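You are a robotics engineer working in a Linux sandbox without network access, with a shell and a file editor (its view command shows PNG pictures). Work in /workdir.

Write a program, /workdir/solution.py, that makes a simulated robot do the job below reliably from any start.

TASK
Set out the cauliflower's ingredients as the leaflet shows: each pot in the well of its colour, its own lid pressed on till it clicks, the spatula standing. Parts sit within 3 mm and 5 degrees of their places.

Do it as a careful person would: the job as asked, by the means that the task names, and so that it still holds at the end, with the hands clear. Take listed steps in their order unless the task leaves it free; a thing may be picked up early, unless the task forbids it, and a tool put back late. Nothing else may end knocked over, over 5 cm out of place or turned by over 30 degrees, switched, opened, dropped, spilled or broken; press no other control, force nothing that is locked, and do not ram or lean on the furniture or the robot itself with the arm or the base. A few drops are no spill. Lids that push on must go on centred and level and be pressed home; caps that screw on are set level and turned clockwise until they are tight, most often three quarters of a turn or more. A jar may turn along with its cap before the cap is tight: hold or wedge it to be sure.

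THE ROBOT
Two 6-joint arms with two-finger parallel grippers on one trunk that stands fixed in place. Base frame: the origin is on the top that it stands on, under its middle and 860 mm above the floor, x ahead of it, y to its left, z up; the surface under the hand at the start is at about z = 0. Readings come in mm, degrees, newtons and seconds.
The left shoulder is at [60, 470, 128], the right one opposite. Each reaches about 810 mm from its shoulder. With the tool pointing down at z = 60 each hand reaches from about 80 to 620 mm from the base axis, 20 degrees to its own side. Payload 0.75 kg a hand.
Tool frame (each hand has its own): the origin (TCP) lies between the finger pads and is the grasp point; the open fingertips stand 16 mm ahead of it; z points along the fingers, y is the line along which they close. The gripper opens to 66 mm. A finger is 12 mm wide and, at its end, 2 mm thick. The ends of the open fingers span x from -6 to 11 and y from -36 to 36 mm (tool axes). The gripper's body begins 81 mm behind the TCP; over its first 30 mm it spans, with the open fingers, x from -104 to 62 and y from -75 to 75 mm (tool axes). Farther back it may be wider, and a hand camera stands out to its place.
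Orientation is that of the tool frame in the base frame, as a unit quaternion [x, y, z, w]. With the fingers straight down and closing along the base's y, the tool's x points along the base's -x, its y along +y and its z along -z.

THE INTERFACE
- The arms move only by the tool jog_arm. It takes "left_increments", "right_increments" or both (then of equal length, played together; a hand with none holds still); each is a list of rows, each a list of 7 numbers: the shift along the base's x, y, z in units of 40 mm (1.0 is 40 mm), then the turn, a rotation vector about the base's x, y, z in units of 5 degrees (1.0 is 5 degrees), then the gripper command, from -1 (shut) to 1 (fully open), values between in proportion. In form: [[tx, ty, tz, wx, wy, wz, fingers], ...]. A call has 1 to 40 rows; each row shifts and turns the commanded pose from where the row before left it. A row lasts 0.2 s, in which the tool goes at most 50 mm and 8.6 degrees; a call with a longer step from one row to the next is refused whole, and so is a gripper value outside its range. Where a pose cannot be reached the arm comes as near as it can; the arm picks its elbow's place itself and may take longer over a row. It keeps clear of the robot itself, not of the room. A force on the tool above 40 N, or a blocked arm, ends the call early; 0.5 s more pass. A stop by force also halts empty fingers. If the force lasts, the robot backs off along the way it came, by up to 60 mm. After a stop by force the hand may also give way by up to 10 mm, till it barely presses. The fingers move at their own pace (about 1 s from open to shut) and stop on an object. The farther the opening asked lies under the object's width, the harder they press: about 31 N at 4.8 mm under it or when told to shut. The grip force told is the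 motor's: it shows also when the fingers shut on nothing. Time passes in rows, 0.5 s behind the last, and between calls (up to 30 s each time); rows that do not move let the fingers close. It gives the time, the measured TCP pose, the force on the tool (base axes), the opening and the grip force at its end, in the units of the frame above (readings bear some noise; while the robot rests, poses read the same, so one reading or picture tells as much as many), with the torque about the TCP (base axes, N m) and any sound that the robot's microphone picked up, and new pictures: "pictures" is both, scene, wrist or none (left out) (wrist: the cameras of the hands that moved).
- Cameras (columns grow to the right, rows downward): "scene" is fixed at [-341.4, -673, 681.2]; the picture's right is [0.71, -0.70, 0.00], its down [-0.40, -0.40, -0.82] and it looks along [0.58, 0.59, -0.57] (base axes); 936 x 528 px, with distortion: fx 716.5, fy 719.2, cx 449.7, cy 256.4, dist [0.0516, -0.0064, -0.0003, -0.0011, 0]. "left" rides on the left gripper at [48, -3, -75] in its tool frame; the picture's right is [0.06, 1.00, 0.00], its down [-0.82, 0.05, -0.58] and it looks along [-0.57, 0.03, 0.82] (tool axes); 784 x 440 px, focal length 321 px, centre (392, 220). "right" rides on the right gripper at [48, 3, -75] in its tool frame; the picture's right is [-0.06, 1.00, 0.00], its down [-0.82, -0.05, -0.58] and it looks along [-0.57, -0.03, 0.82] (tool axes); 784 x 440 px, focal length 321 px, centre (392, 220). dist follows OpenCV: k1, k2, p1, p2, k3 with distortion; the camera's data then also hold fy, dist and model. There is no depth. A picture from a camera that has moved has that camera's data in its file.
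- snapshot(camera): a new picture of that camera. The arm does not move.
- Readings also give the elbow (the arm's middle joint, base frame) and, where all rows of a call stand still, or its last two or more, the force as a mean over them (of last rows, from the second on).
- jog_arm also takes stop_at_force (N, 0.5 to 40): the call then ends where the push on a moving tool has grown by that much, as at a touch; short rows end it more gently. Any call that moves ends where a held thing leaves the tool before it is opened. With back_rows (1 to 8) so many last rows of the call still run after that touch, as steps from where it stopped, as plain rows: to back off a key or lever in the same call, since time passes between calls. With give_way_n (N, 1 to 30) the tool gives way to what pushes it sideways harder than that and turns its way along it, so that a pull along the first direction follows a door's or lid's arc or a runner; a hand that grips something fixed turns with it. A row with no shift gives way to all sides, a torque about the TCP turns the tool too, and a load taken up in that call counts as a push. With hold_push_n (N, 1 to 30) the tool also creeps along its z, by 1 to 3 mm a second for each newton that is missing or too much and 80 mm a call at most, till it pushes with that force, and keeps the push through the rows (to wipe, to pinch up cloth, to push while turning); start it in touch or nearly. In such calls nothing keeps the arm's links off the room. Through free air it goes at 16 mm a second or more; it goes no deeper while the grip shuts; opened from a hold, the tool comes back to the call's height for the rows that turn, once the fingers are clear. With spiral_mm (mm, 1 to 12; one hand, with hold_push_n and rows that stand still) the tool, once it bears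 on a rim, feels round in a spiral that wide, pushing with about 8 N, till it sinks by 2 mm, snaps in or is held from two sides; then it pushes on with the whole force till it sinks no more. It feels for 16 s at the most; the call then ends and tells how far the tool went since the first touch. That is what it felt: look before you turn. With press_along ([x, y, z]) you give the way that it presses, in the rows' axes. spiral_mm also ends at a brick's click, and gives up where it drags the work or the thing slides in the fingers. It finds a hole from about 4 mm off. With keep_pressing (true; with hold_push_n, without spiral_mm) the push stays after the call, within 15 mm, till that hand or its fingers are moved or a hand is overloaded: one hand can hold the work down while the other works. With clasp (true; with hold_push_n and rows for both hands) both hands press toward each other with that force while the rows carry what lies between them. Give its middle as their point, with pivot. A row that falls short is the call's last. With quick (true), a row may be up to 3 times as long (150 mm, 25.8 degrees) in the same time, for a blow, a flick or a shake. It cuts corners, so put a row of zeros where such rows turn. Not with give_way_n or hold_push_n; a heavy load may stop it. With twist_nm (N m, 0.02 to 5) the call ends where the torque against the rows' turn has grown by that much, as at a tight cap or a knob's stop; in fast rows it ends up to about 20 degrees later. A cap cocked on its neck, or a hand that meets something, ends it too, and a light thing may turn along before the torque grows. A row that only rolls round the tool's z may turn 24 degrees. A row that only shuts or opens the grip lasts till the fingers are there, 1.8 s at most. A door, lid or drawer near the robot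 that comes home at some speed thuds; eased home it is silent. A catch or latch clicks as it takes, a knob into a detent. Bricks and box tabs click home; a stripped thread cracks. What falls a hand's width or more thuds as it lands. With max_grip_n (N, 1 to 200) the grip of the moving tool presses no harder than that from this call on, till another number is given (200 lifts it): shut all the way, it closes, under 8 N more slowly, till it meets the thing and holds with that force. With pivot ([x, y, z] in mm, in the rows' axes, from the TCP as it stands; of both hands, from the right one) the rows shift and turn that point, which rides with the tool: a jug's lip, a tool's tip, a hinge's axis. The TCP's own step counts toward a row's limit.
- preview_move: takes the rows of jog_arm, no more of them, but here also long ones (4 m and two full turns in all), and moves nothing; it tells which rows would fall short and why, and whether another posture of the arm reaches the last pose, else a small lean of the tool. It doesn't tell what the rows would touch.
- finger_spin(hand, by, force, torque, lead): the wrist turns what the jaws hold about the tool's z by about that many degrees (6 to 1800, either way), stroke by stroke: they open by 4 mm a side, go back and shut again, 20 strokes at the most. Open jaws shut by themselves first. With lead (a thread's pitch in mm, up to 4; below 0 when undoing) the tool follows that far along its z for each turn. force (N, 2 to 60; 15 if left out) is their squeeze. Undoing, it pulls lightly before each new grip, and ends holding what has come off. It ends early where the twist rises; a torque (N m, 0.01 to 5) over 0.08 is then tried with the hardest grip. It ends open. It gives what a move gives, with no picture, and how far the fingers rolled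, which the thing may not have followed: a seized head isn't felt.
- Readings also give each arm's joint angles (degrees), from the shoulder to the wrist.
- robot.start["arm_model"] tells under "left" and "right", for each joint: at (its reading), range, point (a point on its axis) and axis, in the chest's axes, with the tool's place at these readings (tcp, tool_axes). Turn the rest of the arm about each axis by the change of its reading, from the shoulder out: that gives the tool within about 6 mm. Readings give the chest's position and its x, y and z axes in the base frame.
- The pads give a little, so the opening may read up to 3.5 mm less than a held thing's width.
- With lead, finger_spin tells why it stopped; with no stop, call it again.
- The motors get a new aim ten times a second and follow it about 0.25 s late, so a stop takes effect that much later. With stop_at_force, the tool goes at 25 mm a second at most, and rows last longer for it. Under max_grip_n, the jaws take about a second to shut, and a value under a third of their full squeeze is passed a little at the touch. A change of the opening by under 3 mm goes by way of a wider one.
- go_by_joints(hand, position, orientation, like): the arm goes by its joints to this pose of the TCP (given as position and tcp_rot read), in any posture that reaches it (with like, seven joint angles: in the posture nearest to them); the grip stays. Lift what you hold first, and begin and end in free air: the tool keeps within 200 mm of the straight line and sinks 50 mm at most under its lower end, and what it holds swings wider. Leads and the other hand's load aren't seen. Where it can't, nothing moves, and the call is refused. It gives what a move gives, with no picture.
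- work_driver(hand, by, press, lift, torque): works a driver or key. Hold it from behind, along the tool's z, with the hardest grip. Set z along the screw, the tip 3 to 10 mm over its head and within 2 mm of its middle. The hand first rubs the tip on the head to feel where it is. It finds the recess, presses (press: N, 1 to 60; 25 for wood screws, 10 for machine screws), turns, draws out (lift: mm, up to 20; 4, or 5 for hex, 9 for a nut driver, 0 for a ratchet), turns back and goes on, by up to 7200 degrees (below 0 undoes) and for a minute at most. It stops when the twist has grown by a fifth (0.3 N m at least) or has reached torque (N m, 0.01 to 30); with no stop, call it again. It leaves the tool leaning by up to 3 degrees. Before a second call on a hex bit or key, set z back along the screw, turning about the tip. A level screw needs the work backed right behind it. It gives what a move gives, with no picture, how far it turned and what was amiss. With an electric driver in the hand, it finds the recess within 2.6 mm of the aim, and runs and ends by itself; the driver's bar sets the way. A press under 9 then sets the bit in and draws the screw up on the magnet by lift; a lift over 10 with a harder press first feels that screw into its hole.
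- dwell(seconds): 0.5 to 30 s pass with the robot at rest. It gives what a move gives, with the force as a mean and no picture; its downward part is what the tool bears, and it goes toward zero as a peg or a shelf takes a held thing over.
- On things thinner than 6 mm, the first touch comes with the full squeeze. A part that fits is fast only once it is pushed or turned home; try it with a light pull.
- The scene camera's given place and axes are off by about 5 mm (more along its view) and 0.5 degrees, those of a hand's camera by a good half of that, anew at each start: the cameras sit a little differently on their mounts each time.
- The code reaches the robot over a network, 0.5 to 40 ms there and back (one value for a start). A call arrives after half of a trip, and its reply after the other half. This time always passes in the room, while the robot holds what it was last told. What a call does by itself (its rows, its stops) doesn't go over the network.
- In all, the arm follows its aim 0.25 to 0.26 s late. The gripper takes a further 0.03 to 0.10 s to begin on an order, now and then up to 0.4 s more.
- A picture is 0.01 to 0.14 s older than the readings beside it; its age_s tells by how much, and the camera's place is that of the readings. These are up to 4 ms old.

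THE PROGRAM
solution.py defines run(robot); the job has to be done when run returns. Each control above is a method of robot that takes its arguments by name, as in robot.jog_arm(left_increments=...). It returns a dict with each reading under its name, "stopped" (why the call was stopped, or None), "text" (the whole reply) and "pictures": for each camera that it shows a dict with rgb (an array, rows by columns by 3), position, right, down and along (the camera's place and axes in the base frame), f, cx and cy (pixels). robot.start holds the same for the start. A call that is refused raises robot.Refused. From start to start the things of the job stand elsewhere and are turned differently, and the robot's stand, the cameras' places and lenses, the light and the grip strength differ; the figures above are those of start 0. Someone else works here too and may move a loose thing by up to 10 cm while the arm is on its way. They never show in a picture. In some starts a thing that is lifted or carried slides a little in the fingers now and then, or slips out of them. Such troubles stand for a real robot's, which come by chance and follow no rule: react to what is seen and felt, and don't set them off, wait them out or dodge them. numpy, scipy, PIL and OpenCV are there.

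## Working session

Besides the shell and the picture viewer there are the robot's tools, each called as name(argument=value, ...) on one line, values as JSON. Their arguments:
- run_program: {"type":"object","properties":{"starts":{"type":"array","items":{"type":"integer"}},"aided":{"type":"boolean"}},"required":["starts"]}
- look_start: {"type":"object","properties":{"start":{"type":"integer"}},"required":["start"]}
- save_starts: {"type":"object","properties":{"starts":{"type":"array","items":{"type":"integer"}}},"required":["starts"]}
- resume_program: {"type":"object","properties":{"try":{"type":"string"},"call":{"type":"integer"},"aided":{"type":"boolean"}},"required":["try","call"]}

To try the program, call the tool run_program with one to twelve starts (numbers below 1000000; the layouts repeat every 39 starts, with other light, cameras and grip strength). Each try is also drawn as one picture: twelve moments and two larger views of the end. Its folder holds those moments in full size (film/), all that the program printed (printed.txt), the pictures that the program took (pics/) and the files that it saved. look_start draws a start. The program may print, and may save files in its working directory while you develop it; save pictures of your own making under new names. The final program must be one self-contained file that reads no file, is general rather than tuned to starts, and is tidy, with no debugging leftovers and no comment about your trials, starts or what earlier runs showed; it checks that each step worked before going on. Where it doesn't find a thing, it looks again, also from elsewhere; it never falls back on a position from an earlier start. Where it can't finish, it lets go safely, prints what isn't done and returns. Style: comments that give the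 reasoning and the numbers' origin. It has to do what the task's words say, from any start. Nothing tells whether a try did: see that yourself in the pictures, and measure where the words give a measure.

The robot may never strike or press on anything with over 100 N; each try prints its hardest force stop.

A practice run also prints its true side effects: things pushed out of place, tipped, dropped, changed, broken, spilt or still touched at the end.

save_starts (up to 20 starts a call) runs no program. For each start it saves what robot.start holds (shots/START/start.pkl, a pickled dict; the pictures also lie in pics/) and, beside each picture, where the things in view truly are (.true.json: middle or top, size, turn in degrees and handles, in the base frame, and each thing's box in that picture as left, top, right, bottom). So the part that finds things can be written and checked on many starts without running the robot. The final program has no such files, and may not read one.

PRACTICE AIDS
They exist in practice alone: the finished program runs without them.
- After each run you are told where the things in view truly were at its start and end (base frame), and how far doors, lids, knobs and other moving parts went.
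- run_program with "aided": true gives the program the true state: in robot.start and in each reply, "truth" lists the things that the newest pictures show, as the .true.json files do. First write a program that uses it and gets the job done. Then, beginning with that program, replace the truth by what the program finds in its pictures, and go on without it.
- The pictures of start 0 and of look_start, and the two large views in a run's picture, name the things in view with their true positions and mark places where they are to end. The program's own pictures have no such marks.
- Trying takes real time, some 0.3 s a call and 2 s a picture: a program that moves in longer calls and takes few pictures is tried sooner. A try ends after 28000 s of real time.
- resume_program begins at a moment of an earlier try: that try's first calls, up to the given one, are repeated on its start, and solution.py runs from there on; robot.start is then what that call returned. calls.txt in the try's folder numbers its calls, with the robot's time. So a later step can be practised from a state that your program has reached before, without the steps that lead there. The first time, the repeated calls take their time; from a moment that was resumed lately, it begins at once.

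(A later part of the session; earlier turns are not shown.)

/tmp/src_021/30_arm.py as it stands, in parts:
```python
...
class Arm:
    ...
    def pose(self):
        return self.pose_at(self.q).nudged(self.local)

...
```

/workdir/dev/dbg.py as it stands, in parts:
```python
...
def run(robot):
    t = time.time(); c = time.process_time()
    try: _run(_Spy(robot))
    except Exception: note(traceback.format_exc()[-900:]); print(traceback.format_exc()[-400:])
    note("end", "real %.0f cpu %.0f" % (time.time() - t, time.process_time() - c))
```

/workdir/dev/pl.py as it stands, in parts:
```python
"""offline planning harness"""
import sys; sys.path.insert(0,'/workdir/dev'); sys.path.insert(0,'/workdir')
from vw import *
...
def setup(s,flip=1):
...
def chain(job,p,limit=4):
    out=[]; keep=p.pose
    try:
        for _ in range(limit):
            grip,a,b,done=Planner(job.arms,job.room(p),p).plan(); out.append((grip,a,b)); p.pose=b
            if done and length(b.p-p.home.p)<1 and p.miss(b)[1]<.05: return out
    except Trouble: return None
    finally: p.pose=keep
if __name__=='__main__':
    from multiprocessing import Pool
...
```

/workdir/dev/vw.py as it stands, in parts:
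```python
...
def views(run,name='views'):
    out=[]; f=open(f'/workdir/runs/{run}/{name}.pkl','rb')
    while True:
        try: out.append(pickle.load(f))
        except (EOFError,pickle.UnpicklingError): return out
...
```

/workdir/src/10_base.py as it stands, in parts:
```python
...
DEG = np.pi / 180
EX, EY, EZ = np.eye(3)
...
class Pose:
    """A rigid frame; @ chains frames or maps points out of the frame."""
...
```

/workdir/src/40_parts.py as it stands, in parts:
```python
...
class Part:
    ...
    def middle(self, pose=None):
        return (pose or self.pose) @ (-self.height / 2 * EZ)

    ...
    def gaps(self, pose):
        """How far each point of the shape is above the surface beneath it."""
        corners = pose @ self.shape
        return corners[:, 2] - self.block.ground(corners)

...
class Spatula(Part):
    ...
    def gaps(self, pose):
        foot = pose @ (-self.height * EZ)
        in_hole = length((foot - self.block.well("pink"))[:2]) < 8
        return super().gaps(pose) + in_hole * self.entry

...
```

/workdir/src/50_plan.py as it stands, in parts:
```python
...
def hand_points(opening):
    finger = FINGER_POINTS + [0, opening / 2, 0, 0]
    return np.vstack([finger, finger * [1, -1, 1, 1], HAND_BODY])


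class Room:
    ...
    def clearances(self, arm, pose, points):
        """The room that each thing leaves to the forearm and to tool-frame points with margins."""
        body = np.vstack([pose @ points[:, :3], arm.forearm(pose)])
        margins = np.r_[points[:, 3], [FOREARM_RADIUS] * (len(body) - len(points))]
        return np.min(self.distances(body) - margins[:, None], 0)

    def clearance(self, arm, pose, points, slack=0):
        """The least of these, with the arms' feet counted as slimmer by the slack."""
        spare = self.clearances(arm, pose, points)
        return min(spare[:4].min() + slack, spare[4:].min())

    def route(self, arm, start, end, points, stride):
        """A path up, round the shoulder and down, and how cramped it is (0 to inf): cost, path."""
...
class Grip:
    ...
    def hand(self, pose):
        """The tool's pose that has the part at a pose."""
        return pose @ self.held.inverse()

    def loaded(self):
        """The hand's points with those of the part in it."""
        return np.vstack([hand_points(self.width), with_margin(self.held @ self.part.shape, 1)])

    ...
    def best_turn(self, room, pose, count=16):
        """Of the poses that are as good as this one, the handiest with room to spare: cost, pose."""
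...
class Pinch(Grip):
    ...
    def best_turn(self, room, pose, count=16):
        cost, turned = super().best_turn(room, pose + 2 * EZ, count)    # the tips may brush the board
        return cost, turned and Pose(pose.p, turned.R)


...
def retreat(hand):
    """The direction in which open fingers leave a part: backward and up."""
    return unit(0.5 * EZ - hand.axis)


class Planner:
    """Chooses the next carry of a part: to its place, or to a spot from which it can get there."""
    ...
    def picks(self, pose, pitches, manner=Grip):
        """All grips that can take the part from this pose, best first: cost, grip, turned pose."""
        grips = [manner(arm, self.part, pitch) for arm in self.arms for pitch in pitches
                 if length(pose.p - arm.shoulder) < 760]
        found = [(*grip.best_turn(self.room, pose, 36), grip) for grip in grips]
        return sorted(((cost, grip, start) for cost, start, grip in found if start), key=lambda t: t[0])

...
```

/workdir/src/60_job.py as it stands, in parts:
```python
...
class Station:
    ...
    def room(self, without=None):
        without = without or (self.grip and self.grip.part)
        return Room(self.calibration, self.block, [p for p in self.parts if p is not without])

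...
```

run_program(starts=[0,1,3,11,14,21,23,28], aided=true)

```text
start 0: the program ran to its end; ended at 853 s after 716 calls; force stops 0; side effects: none; picture: runs/024_start0/film.png
truly, at the start (base frame, mm): orange parmesan pot middle [326.0, 204.0, 32.0], turned 95.0 degrees; yellow butter pot middle [419.0, 200.0, 26.0], turned 125.0 degrees; teal oil pot middle [117.0, 351.0, 20.0], turned 101.0 degrees; purple garlic pot middle [378.0, 352.0, 32.0], turned 17.0 degrees; blue salt pot middle [248.0, 223.0, 32.0], turned 101.0 degrees; red pepper pot middle [189.0, 326.0, 32.0], turned -166.0 degrees; green herbs pot middle [105.0, 207.0, 17.0], turned 87.0 degrees; pink mini spatula middle [355.0, -370.0, 75.0], turned -90.0 degrees; orange parmesan lid middle [256.0, -210.0, 20.0], turned 162.0 degrees; yellow butter lid middle [114.0, -197.0, 8.0], turned -152.0 degrees; teal oil lid middle [206.0, -285.0, 20.0], turned 178.0 degrees; purple garlic lid middle [423.0, -147.0, 8.0], turned 124.0 degrees; blue salt lid middle [353.0, -297.0, 20.0], turned 73.0 degrees; red pepper lid middle [101.0, -311.0, 8.0], turned -86.0 degrees; green herbs lid middle [148.0, -88.0, 20.0], turned -177.0 degrees; small mixing bowl middle [375.0, -535.0, 39.0], turned -90.0 degrees
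truly, at the end (base frame, mm): orange parmesan pot middle [318.0, 113.0, 52.0], turned 75.0 degrees; yellow butter pot middle [317.0, 33.0, 52.0], turned 66.0 degrees; teal oil pot middle [318.0, -43.0, 52.0], turned -144.0 degrees; purple garlic pot middle [319.0, -116.0, 52.0], turned -43.0 degrees; blue salt pot middle [230.0, 75.0, 52.0], turned 91.0 degrees; red pepper pot middle [231.0, -3.0, 52.0], turned 168.0 degrees; green herbs pot middle [231.0, -75.0, 52.0], turned -115.0 degrees; pink mini spatula middle [269.0, -240.0, 18.0], turned 45.0 degrees; orange parmesan lid middle [318.0, 113.0, 74.0], turned 142.0 degrees; yellow butter lid middle [317.0, 33.0, 74.0], turned -113.0 degrees; teal oil lid middle [318.0, -43.0, 74.0], turned -172.0 degrees; purple garlic lid middle [319.0, -116.0, 74.0], turned 163.0 degrees; blue salt lid middle [231.0, 75.0, 74.0], turned -162.0 degrees; red pepper lid middle [231.0, -3.0, 74.0], turned -81.0 degrees; green herbs lid middle [231.0, -75.0, 74.0], turned -127.0 degrees; steel pot middle [385.0, 635.0, 139.0], turned -90.0 degrees
truly, parts that move: hot plate dial turns from 0 (shut) to -240 (open) degrees: -0 at the start, -0 to -0 on the way, -0 at the end
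Trouble: test drop of pink spatula
Trouble: no way to take the pink spatula from where it is
Trouble: no way to take the pink spatula from where it is
Trouble: no way to take the pink spatula from where it is
Trouble: no way to take the pink spatula from where it is
Trouble: no way to take the pink spatula from where it is
Not done: pink spatula

start 1: the program ran to its end; ended at 961 s after 427 calls; force stops 0; side effects: none; picture: runs/024_start1/film.png
truly, at the start (base frame, mm): orange parmesan pot middle [419.0, 431.0, 32.0], turned 30.0 degrees; yellow butter pot middle [494.0, 258.0, 22.0], turned 86.0 degrees; teal oil pot middle [291.0, 457.0, 32.0], turned 7.0 degrees; purple garlic pot middle [151.0, 343.0, 20.0], turned -55.0 degrees; blue salt pot middle [223.0, 410.0, 32.0], turned 119.0 degrees; red pepper pot middle [270.0, 338.0, 32.0], turned 109.0 degrees; green herbs pot middle [491.0, 116.0, 17.0], turned 93.0 degrees; pink mini spatula middle [405.0, -320.0, 75.0], turned -90.0 degrees; orange parmesan lid middle [235.0, -162.0, 20.0], turned -90.0 degrees; yellow butter lid middle [160.0, -195.0, 8.0], turned -3.0 degrees; teal oil lid middle [202.0, -323.0, 20.0], turned 134.0 degrees; purple garlic lid middle [191.0, -74.0, 20.0], turned -111.0 degrees; blue salt lid middle [475.0, -158.0, 8.0], turned 81.0 degrees; red pepper lid middle [300.0, -327.0, 20.0], turned 65.0 degrees; green herbs lid middle [262.0, -239.0, 20.0], turned -56.0 degrees; walnut prep block middle [320.0, 50.0, 30.0], turned -90.0 degrees
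truly, at the end (base frame, mm): orange parmesan pot middle [368.0, 162.0, 52.0], turned 46.0 degrees; yellow butter pot middle [369.0, 83.0, 52.0], turned -102.0 degrees; teal oil pot middle [368.0, 5.0, 52.0], turned -52.0 degrees; purple garlic pot middle [368.0, -65.0, 52.0], turned -55.0 degrees; blue salt pot middle [279.0, 125.0, 52.0], turned 79.0 degrees; red pepper pot middle [280.0, 47.0, 52.0], turned 79.0 degrees; green herbs pot middle [280.0, -24.0, 52.0], turned -98.0 degrees; pink mini spatula middle [345.0, -215.0, 18.0], turned -149.0 degrees; orange parmesan lid middle [368.0, 162.0, 74.0], turned -64.0 degrees; yellow butter lid middle [369.0, 83.0, 74.0], turned 27.0 degrees; teal oil lid middle [368.0, 5.0, 74.0], turned 144.0 degrees; purple garlic lid middle [368.0, -65.0, 74.0], turned -84.0 degrees; blue salt lid middle [279.0, 125.0, 74.0], turned 146.0 degrees; red pepper lid middle [280.0, 47.0, 74.0], turned 95.0 degrees; green herbs lid middle [281.0, -24.0, 74.0], turned -46.0 degrees; small mixing bowl middle [425.0, -485.0, 39.0], turned -90.0 degrees
truly, parts that move: hot plate dial turns from 0 (shut) to -240 (open) degrees: -0 at the start, -0 to -0 on the way, -0 at the end
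Trouble: test drop of pink spatula
Trouble: no way to take the pink spatula from where it is
Trouble: no way to take the pink spatula from where it is
Trouble: no way to take the pink spatula from where it is
Trouble: no way to take the pink spatula from where it is
Trouble: no way to take the pink spatula from where it is
Not done: pink spatula

start 3: the program ran to its end; ended at 945 s after 410 calls; force stops 0; side effects: none; picture: runs/024_start3/film.png
truly, at the start (base frame, mm): orange parmesan pot middle [138.0, 247.0, 20.0], turned 125.0 degrees; yellow butter pot middle [313.0, 420.0, 32.0], turned -47.0 degrees; purple garlic pot middle [406.0, 406.0, 32.0], turned -108.0 degrees; blue salt pot middle [199.0, 394.0, 32.0], turned 79.0 degrees; red pepper pot middle [498.0, 194.0, 17.0], turned 91.0 degrees; green herbs pot middle [370.0, 272.0, 32.0], turned -18.0 degrees; pink mini spatula middle [405.0, -320.0, 75.0], turned -90.0 degrees; orange parmesan lid middle [164.0, -192.0, 11.0], turned 166.0 degrees; yellow butter lid middle [462.0, -312.0, 15.0], turned 118.0 degrees; teal oil lid middle [151.0, -293.0, 8.0], turned -8.0 degrees; purple garlic lid middle [289.0, -213.0, 20.0], turned -155.0 degrees; blue salt lid middle [433.0, -214.0, 20.0], turned 61.0 degrees; red pepper lid middle [448.0, -60.0, 20.0], turned -147.0 degrees; green herbs lid middle [258.0, -316.0, 20.0], turned 119.0 degrees; walnut prep block middle [320.0, 50.0, 30.0], turned -90.0 degrees; ingredient board middle [320.0, 50.0, 17.0], turned -90.0 degrees
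truly, at the end (base frame, mm): orange parmesan pot middle [367.0, 163.0, 52.0], turned 150.0 degrees; yellow butter pot middle [369.0, 82.0, 52.0], turned -80.0 degrees; teal oil pot middle [368.0, 5.0, 52.0], turned -116.0 degrees; purple garlic pot middle [368.0, -65.0, 52.0], turned -168.0 degrees; blue salt pot middle [281.0, 126.0, 52.0], turned 44.0 degrees; red pepper pot middle [281.0, 45.0, 52.0], turned -24.0 degrees; green herbs pot middle [281.0, -25.0, 52.0], turned -48.0 degrees; pink mini spatula middle [349.0, -283.0, 18.0], turned -92.0 degrees; orange parmesan lid middle [367.0, 163.0, 74.0], turned -74.0 degrees; yellow butter lid middle [369.0, 82.0, 74.0], turned -154.0 degrees; teal oil lid middle [368.0, 5.0, 74.0], turned -20.0 degrees; purple garlic lid middle [368.0, -65.0, 74.0], turned -151.0 degrees; blue salt lid middle [281.0, 126.0, 74.0], turned 146.0 degrees; red pepper lid middle [281.0, 45.0, 74.0], turned -107.0 degrees; green herbs lid middle [281.0, -25.0, 74.0], turned -162.0 degrees; small mixing bowl middle [425.0, -485.0, 39.0], turned -90.0 degrees
Trouble: the right arm fell short: stopped in row 13 (right hand): the held thing left the tool; the commanded pose is now the measured one
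Trouble: test drop of pink spatula
Trouble: no way to take the pink spatula from where it is
Trouble: no way to take the pink spatula from where it is
Trouble: no way to take the pink spatula from where it is
Trouble: no way to take the pink spatula from where it is
Trouble: no way to take the pink spatula from where it is
Not done: pink spatula

start 11: the program ran to its end; ended at 791 s after 350 calls; force stops 0; side effects: none; picture: runs/024_start11/film.png
truly, at the start (base frame, mm): orange parmesan pot middle [417.0, 366.0, 27.0], turned -61.0 degrees; yellow butter pot middle [398.0, 220.0, 32.0], turned 139.0 degrees; teal oil pot middle [212.0, 404.0, 32.0], turned -135.0 degrees; purple garlic pot middle [105.0, 253.0, 17.0], turned -91.0 degrees; blue salt pot middle [301.0, 366.0, 32.0], turned 1.0 degrees; red pepper pot middle [119.0, 135.0, 20.0], turned 11.0 degrees; green herbs pot middle [313.0, 280.0, 32.0], turned -128.0 degrees; pink mini spatula middle [355.0, -370.0, 75.0], turned -90.0 degrees; orange parmesan lid middle [92.0, -287.0, 8.0], turned 90.0 degrees; yellow butter lid middle [295.0, -360.0, 20.0], turned 163.0 degrees; teal oil lid middle [201.0, -315.0, 20.0], turned 14.0 degrees; purple garlic lid middle [445.0, -328.0, 8.0], turned -154.0 degrees; blue salt lid middle [412.0, 90.0, 15.0], turned 154.0 degrees; red pepper lid middle [379.0, -196.0, 20.0], turned -3.0 degrees; green herbs lid middle [308.0, -290.0, 20.0], turned -113.0 degrees; walnut prep block middle [270.0, 0.0, 30.0], turned -90.0 degrees
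truly, at the end (base frame, mm): orange parmesan pot middle [319.0, 113.0, 52.0], turned -101.0 degrees; yellow butter pot middle [319.0, 32.0, 52.0], turned 115.0 degrees; teal oil pot middle [318.0, -44.0, 52.0], turned -179.0 degrees; purple garlic pot middle [319.0, -116.0, 52.0], turned 114.0 degrees; blue salt pot middle [230.0, 75.0, 52.0], turned 1.0 degrees; red pepper pot middle [231.0, -3.0, 52.0], turned 16.0 degrees; green herbs pot middle [230.0, -76.0, 52.0], turned -163.0 degrees; pink mini spatula middle [224.0, -133.0, 95.0], turned 89.0 degrees; orange parmesan lid middle [319.0, 113.0, 74.0], turned -10.0 degrees; yellow butter lid middle [319.0, 32.0, 74.0], turned -147.0 degrees; teal oil lid middle [318.0, -44.0, 74.0], turned 24.0 degrees; purple garlic lid middle [319.0, -116.0, 74.0], turned -113.0 degrees; blue salt lid middle [230.0, 75.0, 74.0], turned -83.0 degrees; red pepper lid middle [231.0, -3.0, 74.0], turned 12.0 degrees; green herbs lid middle [230.0, -76.0, 74.0], turned -133.0 degrees; steel pot middle [385.0, 635.0, 139.0], turned -90.0 degrees
truly, parts that move: hot plate dial turns from 0 (shut) to -240 (open) degrees: -0 at the start, -0 to -0 on the way, -0 at the end
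Trouble: test drop of pink spatula
All parts are in their places.

start 14: the program ran to its end; ended at 1206 s after 601 calls; force stops 0; side effects: none; picture: runs/024_start14/film.png
truly, at the start (base frame, mm): orange parmesan pot middle [233.0, 358.0, 32.0], turned -72.0 degrees; yellow butter pot middle [495.0, 256.0, 20.0], turned 110.0 degrees; teal oil pot middle [292.0, 239.0, 32.0], turned -150.0 degrees; purple garlic pot middle [421.0, 228.0, 32.0], turned 36.0 degrees; blue salt pot middle [426.0, 316.0, 32.0], turned -101.0 degrees; red pepper pot middle [144.0, 132.0, 17.0], turned 98.0 degrees; green herbs pot middle [151.0, 199.0, 20.0], turned -91.0 degrees; pink mini spatula middle [405.0, -420.0, 75.0], turned -90.0 degrees; orange parmesan lid middle [152.0, -338.0, 8.0], turned -141.0 degrees; yellow butter lid middle [238.0, -261.0, 20.0], turned 131.0 degrees; teal oil lid middle [239.0, -445.0, 20.0], turned -21.0 degrees; purple garlic lid middle [460.0, -374.0, 14.0], turned 62.0 degrees; blue salt lid middle [480.0, -300.0, 8.0], turned 169.0 degrees; red pepper lid middle [321.0, -332.0, 20.0], turned -172.0 degrees; green herbs lid middle [479.0, -445.0, 8.0], turned 136.0 degrees; walnut prep block middle [320.0, -50.0, 30.0], turned -90.0 degrees
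truly, at the end (base frame, mm): orange parmesan pot middle [369.0, 62.0, 52.0], turned -102.0 degrees; yellow butter pot middle [369.0, -18.0, 52.0], turned 80.0 degrees; teal oil pot middle [368.0, -94.0, 52.0], turned -140.0 degrees; purple garlic pot middle [368.0, -167.0, 52.0], turned 24.0 degrees; blue salt pot middle [282.0, 24.0, 52.0], turned -101.0 degrees; red pepper pot middle [280.0, -55.0, 52.0], turned 3.0 degrees; green herbs pot middle [281.0, -125.0, 52.0], turned -126.0 degrees; pink mini spatula middle [275.0, -182.0, 95.0], turned 90.0 degrees; orange parmesan lid middle [369.0, 62.0, 74.0], turned 78.0 degrees; yellow butter lid middle [369.0, -18.0, 74.0], turned 141.0 degrees; teal oil lid middle [368.0, -94.0, 74.0], turned 13.0 degrees; purple garlic lid middle [368.0, -167.0, 74.0], turned 102.0 degrees; blue salt lid middle [282.0, 24.0, 74.0], turned -121.0 degrees; red pepper lid middle [280.0, -55.0, 74.0], turned -142.0 degrees; green herbs lid middle [281.0, -125.0, 74.0], turned 176.0 degrees; steel pot middle [435.0, 585.0, 139.0], turned -90.0 degrees
truly, parts that move: hot plate dial turns from 0 (shut) to -240 (open) degrees: -0 at the start, -0 to -0 on the way, -0 at the end; dial turns from 0 (shut) to 355 (open) degrees: 0 at the start, 0 to 0 on the way, 0 at the end
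Trouble: the purple pot is no longer where it was
Trouble: the yellow pot does not go in
Trouble: test drop of pink spatula
Trouble: no way to take the pink spatula from where it is
Trouble: no way to take the pink spatula from where it is
Trouble: no way to take the pink spatula from where it is
All parts are in their places.

start 21: the program ran to its end; ended at 826 s after 337 calls; force stops 0; side effects: none; picture: runs/024_start21/film.png
truly, at the start (base frame, mm): orange parmesan pot middle [142.0, 225.0, 20.0], turned -56.0 degrees; yellow butter pot middle [237.0, 416.0, 32.0], turned 176.0 degrees; teal oil pot middle [473.0, 369.0, 20.0], turned -45.0 degrees; purple garlic pot middle [399.0, 379.0, 32.0], turned -25.0 degrees; blue salt pot middle [258.0, 338.0, 32.0], turned -11.0 degrees; red pepper pot middle [399.0, 438.0, 32.0], turned -59.0 degrees; green herbs pot middle [489.0, 112.0, 17.0], turned -86.0 degrees; pink mini spatula middle [405.0, -320.0, 75.0], turned -90.0 degrees; orange parmesan lid middle [245.0, -234.0, 20.0], turned 101.0 degrees; yellow butter lid middle [486.0, -244.0, 8.0], turned 172.0 degrees; teal oil lid middle [225.0, -321.0, 20.0], turned 149.0 degrees; purple garlic lid middle [449.0, -54.0, 20.0], turned 134.0 degrees; blue salt lid middle [496.0, -328.0, 8.0], turned -63.0 degrees; red pepper lid middle [334.0, -327.0, 20.0], turned 174.0 degrees; green herbs lid middle [476.0, -183.0, 8.0], turned -13.0 degrees; walnut prep block middle [320.0, 50.0, 30.0], turned -90.0 degrees
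truly, at the end (base frame, mm): orange parmesan pot middle [367.0, 162.0, 52.0], turned -30.0 degrees; yellow butter pot middle [369.0, 83.0, 52.0], turned 151.0 degrees; teal oil pot middle [368.0, 7.0, 52.0], turned -94.0 degrees; purple garlic pot middle [369.0, -66.0, 52.0], turned -85.0 degrees; blue salt pot middle [281.0, 126.0, 52.0], turned -39.0 degrees; red pepper pot middle [281.0, 46.0, 52.0], turned -57.0 degrees; green herbs pot middle [280.0, -24.0, 52.0], turned 14.0 degrees; pink mini spatula middle [275.0, -83.0, 95.0], turned -90.0 degrees; orange parmesan lid middle [367.0, 162.0, 74.0], turned 122.0 degrees; yellow butter lid middle [369.0, 83.0, 74.0], turned -98.0 degrees; teal oil lid middle [368.0, 7.0, 74.0], turned 170.0 degrees; purple garlic lid middle [369.0, -66.0, 74.0], turned 161.0 degrees; blue salt lid middle [281.0, 126.0, 74.0], turned 122.0 degrees; red pepper lid middle [281.0, 46.0, 74.0], turned -157.0 degrees; green herbs lid middle [280.0, -25.0, 74.0], turned 67.0 degrees; small mixing bowl middle [425.0, -485.0, 39.0], turned -90.0 degrees
truly, parts that move: hot plate dial turns from 0 (shut) to -240 (open) degrees: -0 at the start, -0 to -0 on the way, -0 at the end; dial turns from 0 (shut) to 355 (open) degrees: 0 at the start, 0 to 0 on the way, 0 at the end
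Trouble: test drop of pink spatula
All parts are in their places.

start 23: the program ran to its end; ended at 835 s after 353 calls; force stops 0; side effects: none; picture: runs/024_start23/film.png
truly, at the start (base frame, mm): orange parmesan pot middle [230.0, 448.0, 32.0], turned 61.0 degrees; yellow butter pot middle [468.0, 261.0, 26.0], turned 136.0 degrees; teal oil pot middle [167.0, 350.0, 20.0], turned -78.0 degrees; purple garlic pot middle [493.0, 131.0, 17.0], turned 90.0 degrees; blue salt pot middle [143.0, 259.0, 20.0], turned -101.0 degrees; red pepper pot middle [223.0, 305.0, 32.0], turned -91.0 degrees; green herbs pot middle [387.0, 402.0, 32.0], turned -152.0 degrees; pink mini spatula middle [405.0, -320.0, 75.0], turned -90.0 degrees; orange parmesan lid middle [468.0, -92.0, 15.0], turned 85.0 degrees; yellow butter lid middle [207.0, -357.0, 20.0], turned -52.0 degrees; teal oil lid middle [459.0, -333.0, 16.0], turned -97.0 degrees; purple garlic lid middle [177.0, -74.0, 13.0], turned 114.0 degrees; blue salt lid middle [484.0, -232.0, 8.0], turned -94.0 degrees; red pepper lid middle [422.0, -262.0, 20.0], turned -27.0 degrees; green herbs lid middle [271.0, -274.0, 20.0], turned 115.0 degrees; walnut prep block middle [320.0, 50.0, 30.0], turned -90.0 degrees
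truly, at the end (base frame, mm): orange parmesan pot middle [368.0, 163.0, 52.0], turned 26.0 degrees; yellow butter pot middle [368.0, 83.0, 52.0], turned 94.0 degrees; teal oil pot middle [368.0, 7.0, 52.0], turned -89.0 degrees; purple garlic pot middle [369.0, -66.0, 52.0], turned 150.0 degrees; blue salt pot middle [280.0, 125.0, 52.0], turned -93.0 degrees; red pepper pot middle [281.0, 47.0, 52.0], turned -101.0 degrees; green herbs pot middle [280.0, -25.0, 52.0], turned 154.0 degrees; pink mini spatula middle [276.0, -82.0, 95.0], turned 88.0 degrees; orange parmesan lid middle [368.0, 163.0, 74.0], turned 42.0 degrees; yellow butter lid middle [368.0, 83.0, 74.0], turned -63.0 degrees; teal oil lid middle [368.0, 7.0, 74.0], turned -38.0 degrees; purple garlic lid middle [369.0, -66.0, 74.0], turned 153.0 degrees; blue salt lid middle [280.0, 125.0, 74.0], turned 1.0 degrees; red pepper lid middle [281.0, 47.0, 74.0], turned 93.0 degrees; green herbs lid middle [280.0, -25.0, 74.0], turned 133.0 degrees; teaspoon middle [275.0, -480.0, 7.0], turned -86.0 degrees
truly, parts that move: hot plate dial turns from 0 (shut) to -240 (open) degrees: -0 at the start, -0 to -0 on the way, -0 at the end
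Trouble: test drop of pink spatula
All parts are in their places.

start 28: the program ran to its end; ended at 972 s after 384 calls; force stops 0; side effects: none; picture: runs/024_start28/film.png
truly, at the start (base frame, mm): orange parmesan pot middle [287.0, 326.0, 32.0], turned 75.0 degrees; yellow butter pot middle [150.0, 273.0, 20.0], turned 33.0 degrees; teal oil pot middle [502.0, 300.0, 20.0], turned -97.0 degrees; purple garlic pot middle [392.0, 410.0, 32.0], turned 148.0 degrees; blue salt pot middle [314.0, 431.0, 32.0], turned -1.0 degrees; red pepper pot middle [488.0, 259.0, 17.0], turned -83.0 degrees; green herbs pot middle [224.0, 452.0, 32.0], turned 169.0 degrees; pink mini spatula middle [405.0, -320.0, 75.0], turned -90.0 degrees; orange parmesan lid middle [184.0, -156.0, 18.0], turned 4.0 degrees; yellow butter lid middle [241.0, -359.0, 20.0], turned 62.0 degrees; teal oil lid middle [211.0, -236.0, 20.0], turned 147.0 degrees; purple garlic lid middle [460.0, -219.0, 14.0], turned -92.0 degrees; blue salt lid middle [311.0, -223.0, 20.0], turned 26.0 degrees; red pepper lid middle [353.0, -156.0, 20.0], turned -15.0 degrees; walnut prep block middle [320.0, 50.0, 30.0], turned -90.0 degrees; ingredient board middle [320.0, 50.0, 17.0], turned -90.0 degrees
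truly, at the end (base frame, mm): orange parmesan pot middle [369.0, 162.0, 52.0], turned 60.0 degrees; yellow butter pot middle [368.0, 82.0, 52.0], turned 48.0 degrees; teal oil pot middle [369.0, 6.0, 52.0], turned -168.0 degrees; purple garlic pot middle [368.0, -65.0, 52.0], turned 117.0 degrees; blue salt pot middle [281.0, 126.0, 52.0], turned -62.0 degrees; red pepper pot middle [281.0, 47.0, 52.0], turned 38.0 degrees; green herbs pot middle [280.0, -24.0, 52.0], turned 121.0 degrees; pink mini spatula middle [275.0, -82.0, 95.0], turned -89.0 degrees; orange parmesan lid middle [369.0, 162.0, 74.0], turned 99.0 degrees; yellow butter lid middle [368.0, 82.0, 74.0], turned 112.0 degrees; teal oil lid middle [369.0, 6.0, 74.0], turned 148.0 degrees; purple garlic lid middle [368.0, -65.0, 74.0], turned -48.0 degrees; blue salt lid middle [281.0, 126.0, 74.0], turned 82.0 degrees; red pepper lid middle [281.0, 47.0, 74.0], turned -5.0 degrees; green herbs lid middle [280.0, -24.0, 74.0], turned 139.0 degrees; teaspoon middle [275.0, -480.0, 7.0], turned -86.0 degrees
truly, parts that move: hot plate dial turns from 0 (shut) to -240 (open) degrees: -0 at the start, -0 to -0 on the way, -0 at the end; dial turns from 0 (shut) to 355 (open) degrees: 0 at the start, 0 to 0 on the way, 0 at the end
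Trouble: the purple pot is no longer where it was
Trouble: no way to take the teal pot from where it is
Trouble: no way to take the teal pot from where it is
Trouble: no way to take the teal pot from where it is
Trouble: test drop of pink spatula
All parts are in their places.
```

```bash
cd /workdir; for s in 0 1 3 14; do d=runs/024_start$s; echo "== $d"; sed -n '/DROPPED/,$p' $d/notes.txt | grep "spatula" | cut -c1-150 | head -12; done; for s in 11 21 23 28; do d=runs/024_start$s; echo "== $d"; sed -n '/DROPPED/,$p' $d/notes.txt | grep "plan\|TROU" | cut -c1-150 | head -5; done
```

```text
== runs/024_start0
[314 625s] DROPPED pink spatula 13 [ 46.61 -241.21 251.77]
[314 625s] TROUBLE test drop of pink spatula
[318 631s] search pink spatula 0.55 [ 0.21 -239.38 13.47] [-0.71 0.7 0.06]
[319 634s] locate pink spatula 0.67 2 [ -0.53 -239.58 16.63] [-0.69 0.72 -0.02] 0.39
[320 640s] locate pink spatula 0.65 3 [ -0.53 -240.24 17.75] [-0.7 0.71 -0. ] 0.33
[373 640s] TROUBLE no way to take the pink spatula from where it is
[378 657s] locate pink spatula 0.66 4 [ -0.55 -240.16 17.53] [-0.7 0.71 -0. ] 0.37
[379 663s] locate pink spatula 0.65 4 [ -0.59 -240.16 17.64] [-0.7 0.71 -0. ] 0.32
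[473 663s] TROUBLE no way to take the pink spatula from where it is
[489 717s] locate pink spatula 0.63 4 [ -0.62 -240.19 17.94] [-0.7 0.71 -0.01] 0.37
[490 723s] locate pink spatula 0.64 4 [ -4.37 -236.51 17.83] [-0.68 0.72 -0.15] 0.32
[490 723s] TROUBLE no way to take the pink spatula from where it is
== runs/024_start1
[335 750s] DROPPED pink spatula 10 [ 66.36 -295.19 249.72]
[335 750s] TROUBLE test drop of pink spatula
[339 758s] search pink spatula 0.54 [ 26.03 -265.36 15.6 ] [-0.51 0.86 0.03]
[340 761s] locate pink spatula 0.52 2 [ 26.75 -263.61 11.91] [-0.52 0.85 0.04] 0.33
[341 766s] locate pink spatula 0.64 3 [ 25.31 -265.3 17.37] [-0.51 0.86 -0.01] 0.33
[341 766s] TROUBLE no way to take the pink spatula from where it is
[346 780s] locate pink spatula 0.50 4 [ 27.16 -263.5 11.24] [-0.53 0.85 0.06] 0.33
[347 785s] locate pink spatula 0.66 4 [ 25.77 -265.17 16.33] [-0.52 0.86 0.02] 0.34
[347 785s] TROUBLE no way to take the pink spatula from where it is
[363 834s] locate pink spatula 0.52 4 [ 27.73 -262.14 8.43] [-0.52 0.85 0.04] 0.33
[364 839s] locate pink spatula 0.65 4 [ 25.7 -265.24 16.71] [-0.52 0.86 0.01] 0.30
[364 839s] TROUBLE no way to take the pink spatula from where it is
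== runs/024_start3
[342 747s] DROPPED pink spatula 8 [ 77.65 -334.42 249.66]
[342 747s] TROUBLE test drop of pink spatula
[346 754s] search pink spatula 0.45 [ -17.76 -355.43 78.59] [ 0.06 -0.07 1. ]
[347 758s] search pink spatula 0.58 [ 28.26 -332.98 17.93] [-1. 0.05 -0.02]
[348 764s] locate pink spatula 0.53 3 [ 28.8 -332.06 15.55] [-1. 0.02 0.05] 0.47
[349 769s] locate pink spatula 0.56 4 [ 28.87 -332.07 16.25] [-1. 0.02 0.04] 0.38
[349 769s] TROUBLE no way to take the pink spatula from where it is
[354 780s] locate pink spatula 0.60 4 [ 29.02 -333.3 19.27] [-1. 0.04 0. ] 0.49
[355 786s] locate pink spatula 0.57 4 [ 28.91 -331.66 15.3 ] [-1. 0.01 0.06] 0.36
[355 786s] TROUBLE no way to take the pink spatula from where it is
[371 832s] locate pink spatula 0.57 4 [ 29. -331.74 15.5 ] [-1. 0.01 0.06] 0.49
[372 836s] locate pink spatula 0.55 4 [ 28.93 -331.39 14.74] [-1. 0.01 0.07] 0.37
== runs/024_start14
[445 979s] DROPPED pink spatula 11 [ 59.7 -267.7 249.61]
[445 979s] TROUBLE test drop of pink spatula
[449 986s] search pink spatula 0.63 [ 97.04 -229.55 20.79] [ 0.52 0.85 -0.06]
[450 990s] locate pink spatula 0.57 2 [ 97.29 -229.73 18.69] [ 0.52 0.86 -0.03] 0.30
[451 996s] locate pink spatula 0.54 3 [ 96.82 -230.11 17.08] [0.52 0.86 0.02] 0.32
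[451 996s] TROUBLE no way to take the pink spatula from where it is
[456 1007s] locate pink spatula 0.55 4 [ 96.79 -230.23 17.08] [0.52 0.86 0.02] 0.32
[457 1011s] locate pink spatula 0.50 4 [ 96.57 -230.07 16.69] [0.51 0.86 0.01] 0.33
[523 1011s] TROUBLE no way to take the pink spatula from where it is
[539 1063s] locate pink spatula 0.53 4 [ 96.84 -230.17 17.02] [0.51 0.86 0.02] 0.31
[540 1069s] locate pink spatula 0.51 4 [ 96.64 -230.04 16.5 ] [0.51 0.86 0.02] 0.32
[555 1069s] TROUBLE no way to take the pink spatula from where it is
== runs/024_start11
[306 663s] TROUBLE test drop of pink spatula
[312 678s] plan pink spatula right 52.00 [ 100.84 -249.05 27.69] [-0.63 0.04 -0.77] [ 50.45 -218.47 78.07] [-0.04 0.79 -0.62] False
[324 713s] plan pink spatula right 0.00 [ 56.15 -207.89 122.23] [-0. 0. -1.] [ -45. -129. 151.] [-0. -0. -1.] True
== runs/024_start21
[290 685s] TROUBLE test drop of pink spatula
[297 709s] plan pink spatula right -52.00 [ 157.86 -320.45 20.7 ] [-0.18 -0.6 -0.78] [ 62.11 -222.46 72.55] [ 0.18 0.77 -0.62] False
[309 744s] plan pink spatula right 0.00 [ 68.36 -209.9 128.58] [ 0.01 0.01 -1. ] [ -45. -129. 151.] [-0. -0. -1.] True
== runs/024_start23
[304 695s] TROUBLE test drop of pink spatula
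[311 717s] plan pink spatula right 52.00 [ 127.82 -321.38 28.17] [-0.66 0.12 -0.74] [ 56.79 -227.14 78.07] [ 0.76 0.2 -0.62] False
[325 752s] plan pink spatula right 0.00 [ 65.67 -225.45 130.36] [ 0.02 0.02 -1. ] [ -45. -129. 151.] [-0. -0. -1.] True
== runs/024_start28
[293 715s] TROUBLE test drop of pink spatula
[301 743s] plan pink spatula right 52.00 [ 67.24 -280.76 33.71] [-0.49 -0.43 -0.76] [ 31.75 -217.84 78.07] [ 0.3 0.73 -0.62] False
[312 774s] plan pink spatula right 0.00 [ 39.12 -207.16 127.12] [-0.01 -0.01 -1. ] [ -45. -129. 151.] [-0. -0. -1.] True
[342 860s] plan teal pot left 0.00 [184.85 250.42 37.79] [-0. -0. -1.] [ 49.5 -46.6 70. ] [-0. 0. -1.] True
[356 894s] plan teal lid right 8.00 [-107.62 -283.82 34.6 ] [ 0.07 0.12 -0.99] [ 48.97 -42.32 88.88] [ 0.07 0.12 -0.99] True
```

```bash
cd /workdir && for s in 0 1 3 11 14 21 23 28; do d=runs/024_start$s; echo "== $d"; grep -A22 "FORCED" $d/notes.txt | grep "plan\|gripped\|hold\|locate\|TROU" | cut -c1-130 | head -5; done; echo; grep -B6 -A6 "no longer" runs/024_start14/notes.txt runs/024_start28/notes.txt -h | grep -v route | cut -c1-150; grep -B3 "no way to take the teal" runs/024_start28/notes.txt | grep -v route | cut -c1-150 | head -5; grep "plan teal pot" runs/024_start28/notes.txt | cut -c1-150
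```

```text
== runs/024_start0
[114 238s] plan green pot left 90.00 [-164.98 202.64 38.31] [ 0. -0. -1.] [-194.2 210. 38.5] [ 0. 0. -1.] False
[118 248s] gripped 39.20 30.90 [-0.08 0.11 0.74]
[120 257s] hold 0.74 [ 4.09 -19.79 21.31] moved [-0.23 0.15 0.5 ] 0.37 39.20
[126 270s] locate green pot 0.66 1 [-189.75 211.06 16.49] [-0. 1. -0.] 0.79
[127 273s] locate green pot 0.70 2 [-189.76 210.98 16. ] [-0. 1. -0.] 0.61
== runs/024_start1
[80 177s] plan yellow pot left -90.00 [173.35 208.65 48.41] [-0.01 -0.17 -0.98] [ 84.2 225. 60.5] [ 0. 0. -1.] False
[84 189s] gripped 39.40 33.00 [-0.13 -1.1 0.81]
[86 199s] hold 0.69 [ 2.95 20.02 25.54] moved [ 0.16 -0.03 -0.34] 0.41 39.40
[92 209s] locate yellow pot 0.65 1 [ 76.77 225.66 30.14] [-0.01 -1. -0. ] 0.87
[93 214s] locate yellow pot 0.81 1 [ 76.03 225.81 33.88] [ 0. 1. -0.] 0.89
== runs/024_start3
[104 261s] plan red pot left 105.00 [184.26 144.67 25.57] [ 0.26 0. -0.97] [ 80. 231.57 38.47] [ 0. 0.26 -0.97] False
[110 273s] gripped 32.70 33.30 [0.39 2.05 2.07]
[111 281s] hold 0.58 [-11.08 -0.15 11.66] moved [-0.44 -0.09 -0.12] 0.60 32.70
[117 295s] locate red pot 0.49 1 [ 82.59 224.79 28.79] [ 0.01 1. -0. ] 0.80
[118 301s] locate red pot 0.55 2 [ 82.37 224.82 28.59] [ 0.01 1. -0. ] 0.75
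== runs/024_start11
[50 110s] plan purple pot left 90.00 [-238.82 296.7 37.71] [ 0.17 0. -0.98] [-217.03 282.03 38.29] [-0. -0. -1.] False
== runs/024_start14
[236 586s] plan red pot left 90.00 [-175.54 178.14 37.97] [ 0. 0. -1.] [-194.2 180. 38.5] [ 0. 0. -1.] False
[240 596s] gripped 39.20 20.80 [-1.2 0.65 0.44]
[242 606s] hold 0.68 [ 4.81 -20.2 21.46] moved [-0.18 -0.12 0.48] 0.47 39.20
[248 619s] locate red pot 0.72 1 [-189.36 178.17 13.85] [ 0.01 1. -0.02] 0.69
[249 624s] locate red pot 0.73 2 [-189.31 179.45 15.76] [ 0. 1. -0.] 0.62
== runs/024_start21
[87 221s] plan green pot left 105.00 [175.49 62.99 25.67] [ 0.26 0.02 -0.97] [ 80. 231.57 38.47] [ 0. 0.26 -0.97] False
[93 233s] gripped 32.80 33.00 [-0.12 0.03 0.61]
[94 242s] hold 0.74 [-11.2 0.32 11.97] moved [-0.63 0.31 -0.02] 0.46 32.80
[100 255s] locate green pot 0.62 1 [ 80.72 225.27 28.62] [ 0.01 1. -0. ] 0.89
[101 261s] locate green pot 0.74 2 [ 80.67 225.24 28.37] [ 0.01 1. -0. ] 0.91
== runs/024_start23
[28 102s] plan purple pot left 105.00 [179.72 80.97 26.01] [ 0.26 -0. -0.97] [ 65. 231.57 38.47] [ 0. 0.26 -0.97] False
[32 112s] gripped 33.10 29.20 [-0. -0.31 -0.41]
[34 121s] hold 0.70 [-10.17 0.07 13.38] moved [0.22 0.02 0.34] 0.05 32.80
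[40 135s] locate purple pot 0.52 1 [ 64.43 225.67 28.84] [ 0.01 1. -0. ] 0.86
[41 141s] locate purple pot 0.65 2 [ 63.68 225.76 28.63] [ 0. 1. -0.] 0.87
== runs/024_start28
[118 297s] plan red pot left -90.00 [168.61 208.47 37.76] [ 0.02 -0.17 -0.98] [ 84.2 225. 50.5] [ 0. 0. -1.] False
[122 310s] gripped 39.10 31.20 [-0.78 1.49 0.05]
[123 318s] hold 0.54 [ 4.58 19.85 21.56] moved [-1.28 -0.11 0.38] 0.11 39.10
[129 328s] locate red pot 0.50 1 [ 79.01 225.99 28.81] [-0. 1. -0.] 0.82
[130 334s] locate red pot 0.55 2 [ 78.7 225.98 28.41] [-0. 1. -0.] 0.75

[29 108s] locate purple pot 0.73 4 [101.26 278.08 31.55] [ 0. -0. 1.] 0.34
[29 108s] plan purple pot left 0.00 [103.86 276.58 49.55] [-0. 0. -1.] [ -8.85 117.23 86. ] [-0. 0. -1.] False
[30 111s] hover purple pot 0.00 [ 0.79 -0.07 -0.19] [0. 0. 1.]
[30 111s] found purple pot 0.56 [ 39.53 260.41 31.92] [ 0. -0. 1.]
[30 111s] TROUBLE the purple pot is no longer where it was
[35 118s] locate purple pot 0.66 1 [ 35.88 258.97 31.6 ] [ 0. -0. 1.] 0.25
[35 118s] plan purple pot left -8.00 [ 39.01 256.35 49.1 ] [-0.11 0.09 -0.99] [ -7.11 117.11 85.5 ] [-0.1 0.1 -0.99] False
[36 122s] hover purple pot 0.63 [ 0.3 0.15 -0.52] [ 0. -0. 1.]
[37 123s] settle [ 1.62 -2.6 0.78]
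--
[27 98s] locate purple pot 0.72 4 [ 72.06 359.93 31.51] [0. 0. 1.] 0.31
[27 98s] plan purple pot left 16.00 [ 72.7 360.16 50.03] [ 0.26 0.09 -0.96] [ 48.34 -116.59 70.52] [ 0.14 -0.24 -0.96] True
[28 102s] hover purple pot 0.00 [-0. -0.13 -0.05] [0. 0. 1.]
[28 102s] TROUBLE the purple pot is no longer where it was
[33 109s] search purple pot 0.63 [ 32.16 322.63 31.79] [0. 0. 1.]
[34 112s] locate purple pot 0.62 2 [ 32.2 322.71 31.52] [0. 0. 1.] 0.34
[34 112s] plan purple pot left 16.00 [ 32.84 322.48 50.03] [ 0.26 -0.09 -0.96] [ 48.48 -116.48 70.52] [ 0.19 -0.19 -0.96] True
[47 138s] check purple pot 1 0.73 0.47 1.08 [-0.11 0.57 -0.43] [-0.09 1.07]
[48 143s] locate teal pot 0.76 4 [181.87 249.77 19.9 ] [0. 0. 1.] 0.50
[48 143s] TROUBLE no way to take the teal pot from where it is
[53 162s] locate teal pot 0.77 4 [181.88 249.83 19.84] [0. 0. 1.] 0.50
[53 162s] TROUBLE no way to take the teal pot from where it is
[342 860s] plan teal pot left 0.00 [184.85 250.42 37.79] [-0. -0. -1.] [ 49.5 -46.6 70. ] [-0. 0. -1.] True
```

```bash
cd /workdir; cat > dev/rp.py <<'E'
"""replay the planner at a recorded view: rp.py RUN CALL NAME"""
import sys; sys.path.insert(0,'/workdir/dev')
from pl import *
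np.set_printoptions(precision=2,suppress=True,linewidth=200)
def load(run,call,name):
    job=setup(int(run.split('start')[1])%39); d=[d for d in views(run) if d['call']>call][0]
    job.calibration.base=Pose(*d['base']); job.block.pose=Pose(*d['block'])
    for p in job.parts:
        p.pose=Pose(*d['parts'][p.name][:2]) if p.name in d['parts'] else None; p.handled=p.name in d['handled']
    return job,[p for p in job.parts if p.name==name][0]
def report(job,p):
    print(p.name,p.middle(),p.pose.axis,p.pose.R[:,0],'gap',p.gaps(p.pose).min().round(1)); P=Planner(job.arms,job.room(p),p)
    for m,ps in ((Grip,P.STANDING),(Grip,P.TURNING),(FootGrip,P.TURNING)): print('  ',m.__name__,[(g.arm.side[0],round(g.pitch/DEG),round(c,1)) for c,g,_ in P.picks(p.pose,ps,m)][:9])
    ch=chain(job,p,5); print('   chain',ch and [(type(g).__name__,g.arm.side[0],round(g.pitch/DEG),p.middle(b).round().tolist()) for g,a,b in ch])
if __name__=='__main__':
    for k in range(1,len(sys.argv),3): report(*load(sys.argv[k],int(sys.argv[k+1]),sys.argv[k+2]))
E
python3 dev/rp.py 024_start0 373 "pink spatula" 024_start1 341 "pink spatula" 024_start3 349 "pink spatula" 024_start14 451 "pink spatula" 024_start28 48 "teal pot"; grep -A14 FORCED runs/024_start11/notes.txt | grep -v route | cut -c1-150; grep "plan teal pot" runs/019_start28/notes.txt | cut -c1-150
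```

```text
pink spatula [  -0.53 -240.24   17.75] [-0.7   0.71 -0.  ] [-0.71 -0.7   0.11] gap -0.2
   Grip []
   Grip [('r', 90, np.float64(0.7)), ('r', -90, np.float64(0.8)), ('r', 75, np.float64(1.0)), ('r', -105, np.float64(1.0)), ('r', 105, np.float64(1.1)), ('r', -75, np.float64(1.1)), ('r', 62, np.float64(1.2)), ('r', -120, np.float64(1.3))]
   FootGrip [('r', -90, np.float64(0.7)), ('r', 90, np.float64(0.8)), ('r', -105, np.float64(0.9)), ('r', -75, np.float64(1.0)), ('r', 75, np.float64(1.1)), ('r', 105, np.float64(1.2)), ('r', -120, np.float64(1.2)), ('r', 62, np.float64(1.3))]
   chain None
pink spatula [  25.31 -265.3    17.37] [-0.51  0.86 -0.01] [-0.85 -0.5   0.15] gap -1.0
   Grip []
   Grip [('r', 90, np.float64(0.7)), ('r', 75, np.float64(0.9)), ('r', -90, np.float64(1.0)), ('r', 105, np.float64(1.0)), ('r', 62, np.float64(1.2)), ('r', -105, np.float64(1.2)), ('r', -75, np.float64(1.3)), ('r', -120, np.float64(1.5))]
   FootGrip [('r', 90, np.float64(0.7)), ('r', -90, np.float64(0.8)), ('r', 75, np.float64(1.0)), ('r', 105, np.float64(1.0)), ('r', -105, np.float64(1.0)), ('r', -75, np.float64(1.2)), ('r', 62, np.float64(1.2))]
   chain None
pink spatula [  28.87 -332.07   16.25] [-1.    0.02  0.04] [-0.01 -0.97  0.24] gap -4.2
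   Grip []
   Grip [('r', -90, np.float64(0.6)), ('r', 90, np.float64(2.2))]
   FootGrip []
   chain None
pink spatula [  96.82 -230.11   17.08] [0.52 0.86 0.02] [-0.83  0.5   0.24] gap -1.9
   Grip []
   Grip [('r', 90, np.float64(0.4)), ('r', 75, np.float64(0.6)), ('r', -90, np.float64(2.0)), ('r', -105, np.float64(2.3)), ('r', -75, np.float64(2.3))]
   FootGrip [('r', 90, np.float64(0.6)), ('r', -90, np.float64(2.1))]
   chain None
teal pot [181.87 249.77  19.9 ] [0. 0. 1.] [ 1. -0. -0.] gap -0.1
   Grip [('l', 8, np.float64(0.1)), ('l', 16, np.float64(0.2)), ('l', 0, np.float64(0.2)), ('l', 24, np.float64(0.3)), ('l', 34, np.float64(0.4)), ('l', -34, np.float64(0.9)), ('l', -24, np.float64(0.9)), ('l', -44, np.float64(0.9)), ('l', -16, np.float64(0.9))]
   Grip [('l', 62, np.float64(2.3))]
   FootGrip []
   chain None
[29 110s] FORCED END GRIP
[30 110s] >> ["left hand would fall short: row 2 (row 2: the arm would meet the robot's body; short by 7.0 mm and 0.0 degrees; no clear posture r"]
[31 110s] >> ["left hand would fall short: row 2 (row 2: the arm would meet the robot's body; short by 10.0 mm and 0.0 degrees; no clear posture "]
[32 110s] >> ["left hand would fall short: row 2 (row 2: the arm would meet the robot's body; short by 10.0 mm and 0.0 degrees; no clear posture "]
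[33 110s] >> ["left hand would fall short: row 2 (row 2: the arm would meet the robot's body; short by 9.0 mm and 0.0 degrees; no clear posture r"]
[34 110s] >> ["left hand would fall short: row 2 (row 2: the arm would meet the robot's body; short by 4.0 mm and 0.0 degrees; no clear posture r"]
[35 110s] >> ['every row is in reach']
[36 110s] >> ['left hand would fall short: row 1, 2 (row 1: joint 6 at its end (1 is at the shoulder); short by 71.0 mm and 126.0 degrees; no cle']
[37 110s] >> ['left hand would fall short: row 1, 2 (row 1: joint 6 at its end (1 is at the shoulder); short by 69.0 mm and 129.0 degrees; no cle']
[38 110s] >> ['left hand would fall short: row 1, 2 (row 1: joint 6 at its end (1 is at the shoulder); short by 70.0 mm and 133.0 degrees; no cle']
[39 110s] >> ['left hand would fall short: row 1, 2 (row 1: joint 6 at its end (1 is at the shoulder); short by 68.0 mm and 135.0 degrees; no cle']
[40 110s] >> ['left hand would fall short: row 1, 2 (row 1: joint 6 at its end (1 is at the shoulder); short by 69.0 mm and 138.0 degrees; no cle']
[41 110s] >> ['left hand would fall short: row 1, 2 (row 1: joint 6 at its end (1 is at the shoulder); short by 71.0 mm and 122.0 degrees; no cle']
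[42 110s] >> ['every row is in reach']
[43 110s] >> ['every row is in reach']
[39 122s] plan teal pot left 0.00 [183.04 247.19 37.77] [-0. -0. -1.] [ 49.5 -46.6 70. ] [-0. 0. -1.] True
```

```bash
cd /workdir && cat > /tmp/t.py <<'E'
import sys; sys.path.insert(0,'/workdir/dev')
from rp import *
job,p=load('024_start28',48,'teal pot'); P=Planner(job.arms,job.room(p),p); room=P.room
for q in job.parts[:7]: print(q.name,q.middle(),q.pose.axis)
for c,g,st in P.picks(p.pose,P.FITTING):
    more,end=g.best_turn(room,p.home,24); h=g.hand(st); arm=g.arm
    print(round(g.pitch/DEG),c,more,h.p,'clear',room.clearance(arm,h,g.loaded()),room.route(arm,arm.parking,h+30*retreat(h),hand_points(g.opening),34)[0], end and room.route(arm,h,g.hand(end+32*EZ),g.loaded(),34)[0])
g=P.picks(p.pose,P.FITTING)[0]; h=g[1].hand(g[2])
for z in (0,7,14,28,50): print(z,room.clearances(g[1].arm,h+z*EZ,g[1].loaded()).round(1))
E
python3 /tmp/t.py
```

```text
purple pot [  47.92 -115.8    51.57] [-0.    0.02  1.  ]
teal pot [181.87 249.77  19.9 ] [0. 0. 1.]
yellow pot [-169.93  222.99   19.93] [0. 0. 1.]
orange pot [-32.82 276.3   31.78] [0. 0. 1.]
green pot [-95.85 401.85  32.  ] [0. 0. 1.]
red pot [168.14 208.83  16.23] [0.99 0.13 0.  ]
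blue pot [ -5.92 380.98  31.88] [-0. -0.  1.]
8 0.13139090812080884 0.015829057680341867 [182.8  248.16  38.24] clear -1.099059806724675 0.0 inf
16 0.17543374685902194 0.059343814411567254 [182.21 249.18  38.42] clear -1.099059806724675 0.0 inf
0 0.18307404085328874 0.006943613563718031 [182.89 246.95  37.9 ] clear -1.0990597398343311 0.0 inf
24 0.268359570592784 0.13092346113252049 [181.61 250.21  38.43] clear -1.099059806724675 0.0 inf
-8 1.0830353274283113 0.5600810926179198 [181.87 253.85  37.41] clear -1.099058839580941 0.0 inf
0 [241.4 185.6 696.2 746.7 459.2 398.8 176.  615.2 538.   -1.1  28.1 170.8 123.8 699.4  82.3  28.1   8.6 298.5 249.1 114.  230.8   4.5 142.2 431.6 512.5 612.9 453.4 556.5 395.8 464.5 524. ]
7 [243.1 185.9 696.6 746.7 459.6 398.3 177.6 616.1 539.6   5.9  29.  172.2 122.7 700.8  87.9  29.   10.  299.7 251.1 117.5 232.6   0.5 145.1 433.8 513.7 613.9 454.9 558.3 397.4 465.9 524.3]
14 [244.8 186.2 696.9 746.7 460.1 397.8 179.4 617.1 541.3  12.9  29.  173.9 121.9 702.3  92.3  29.   11.1 301.  253.2 121.2 234.5  -1.4 148.3 436.2 515.1 615.1 456.6 560.1 399.1 467.4 524.7]
28 [248.  186.7 697.9 746.7 461.4 397.  179.4 619.2 545.   26.9  32.9 178.  121.4 705.5  98.   32.9  15.  304.  258.  129.5 239.    1.6 155.5 441.1 518.  617.5 460.1 564.1 402.9 470.6 525.7]
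50 [253.  187.6 700.  746.7 464.4 395.8 179.4 623.2 551.4  48.9  47.3 186.3 121.4 711.  107.1  47.3  21.8 310.  266.8 144.3 247.4  18.7 166.9 449.7 523.4 622.1 466.5 571.  409.8 476.5 528.1]
```

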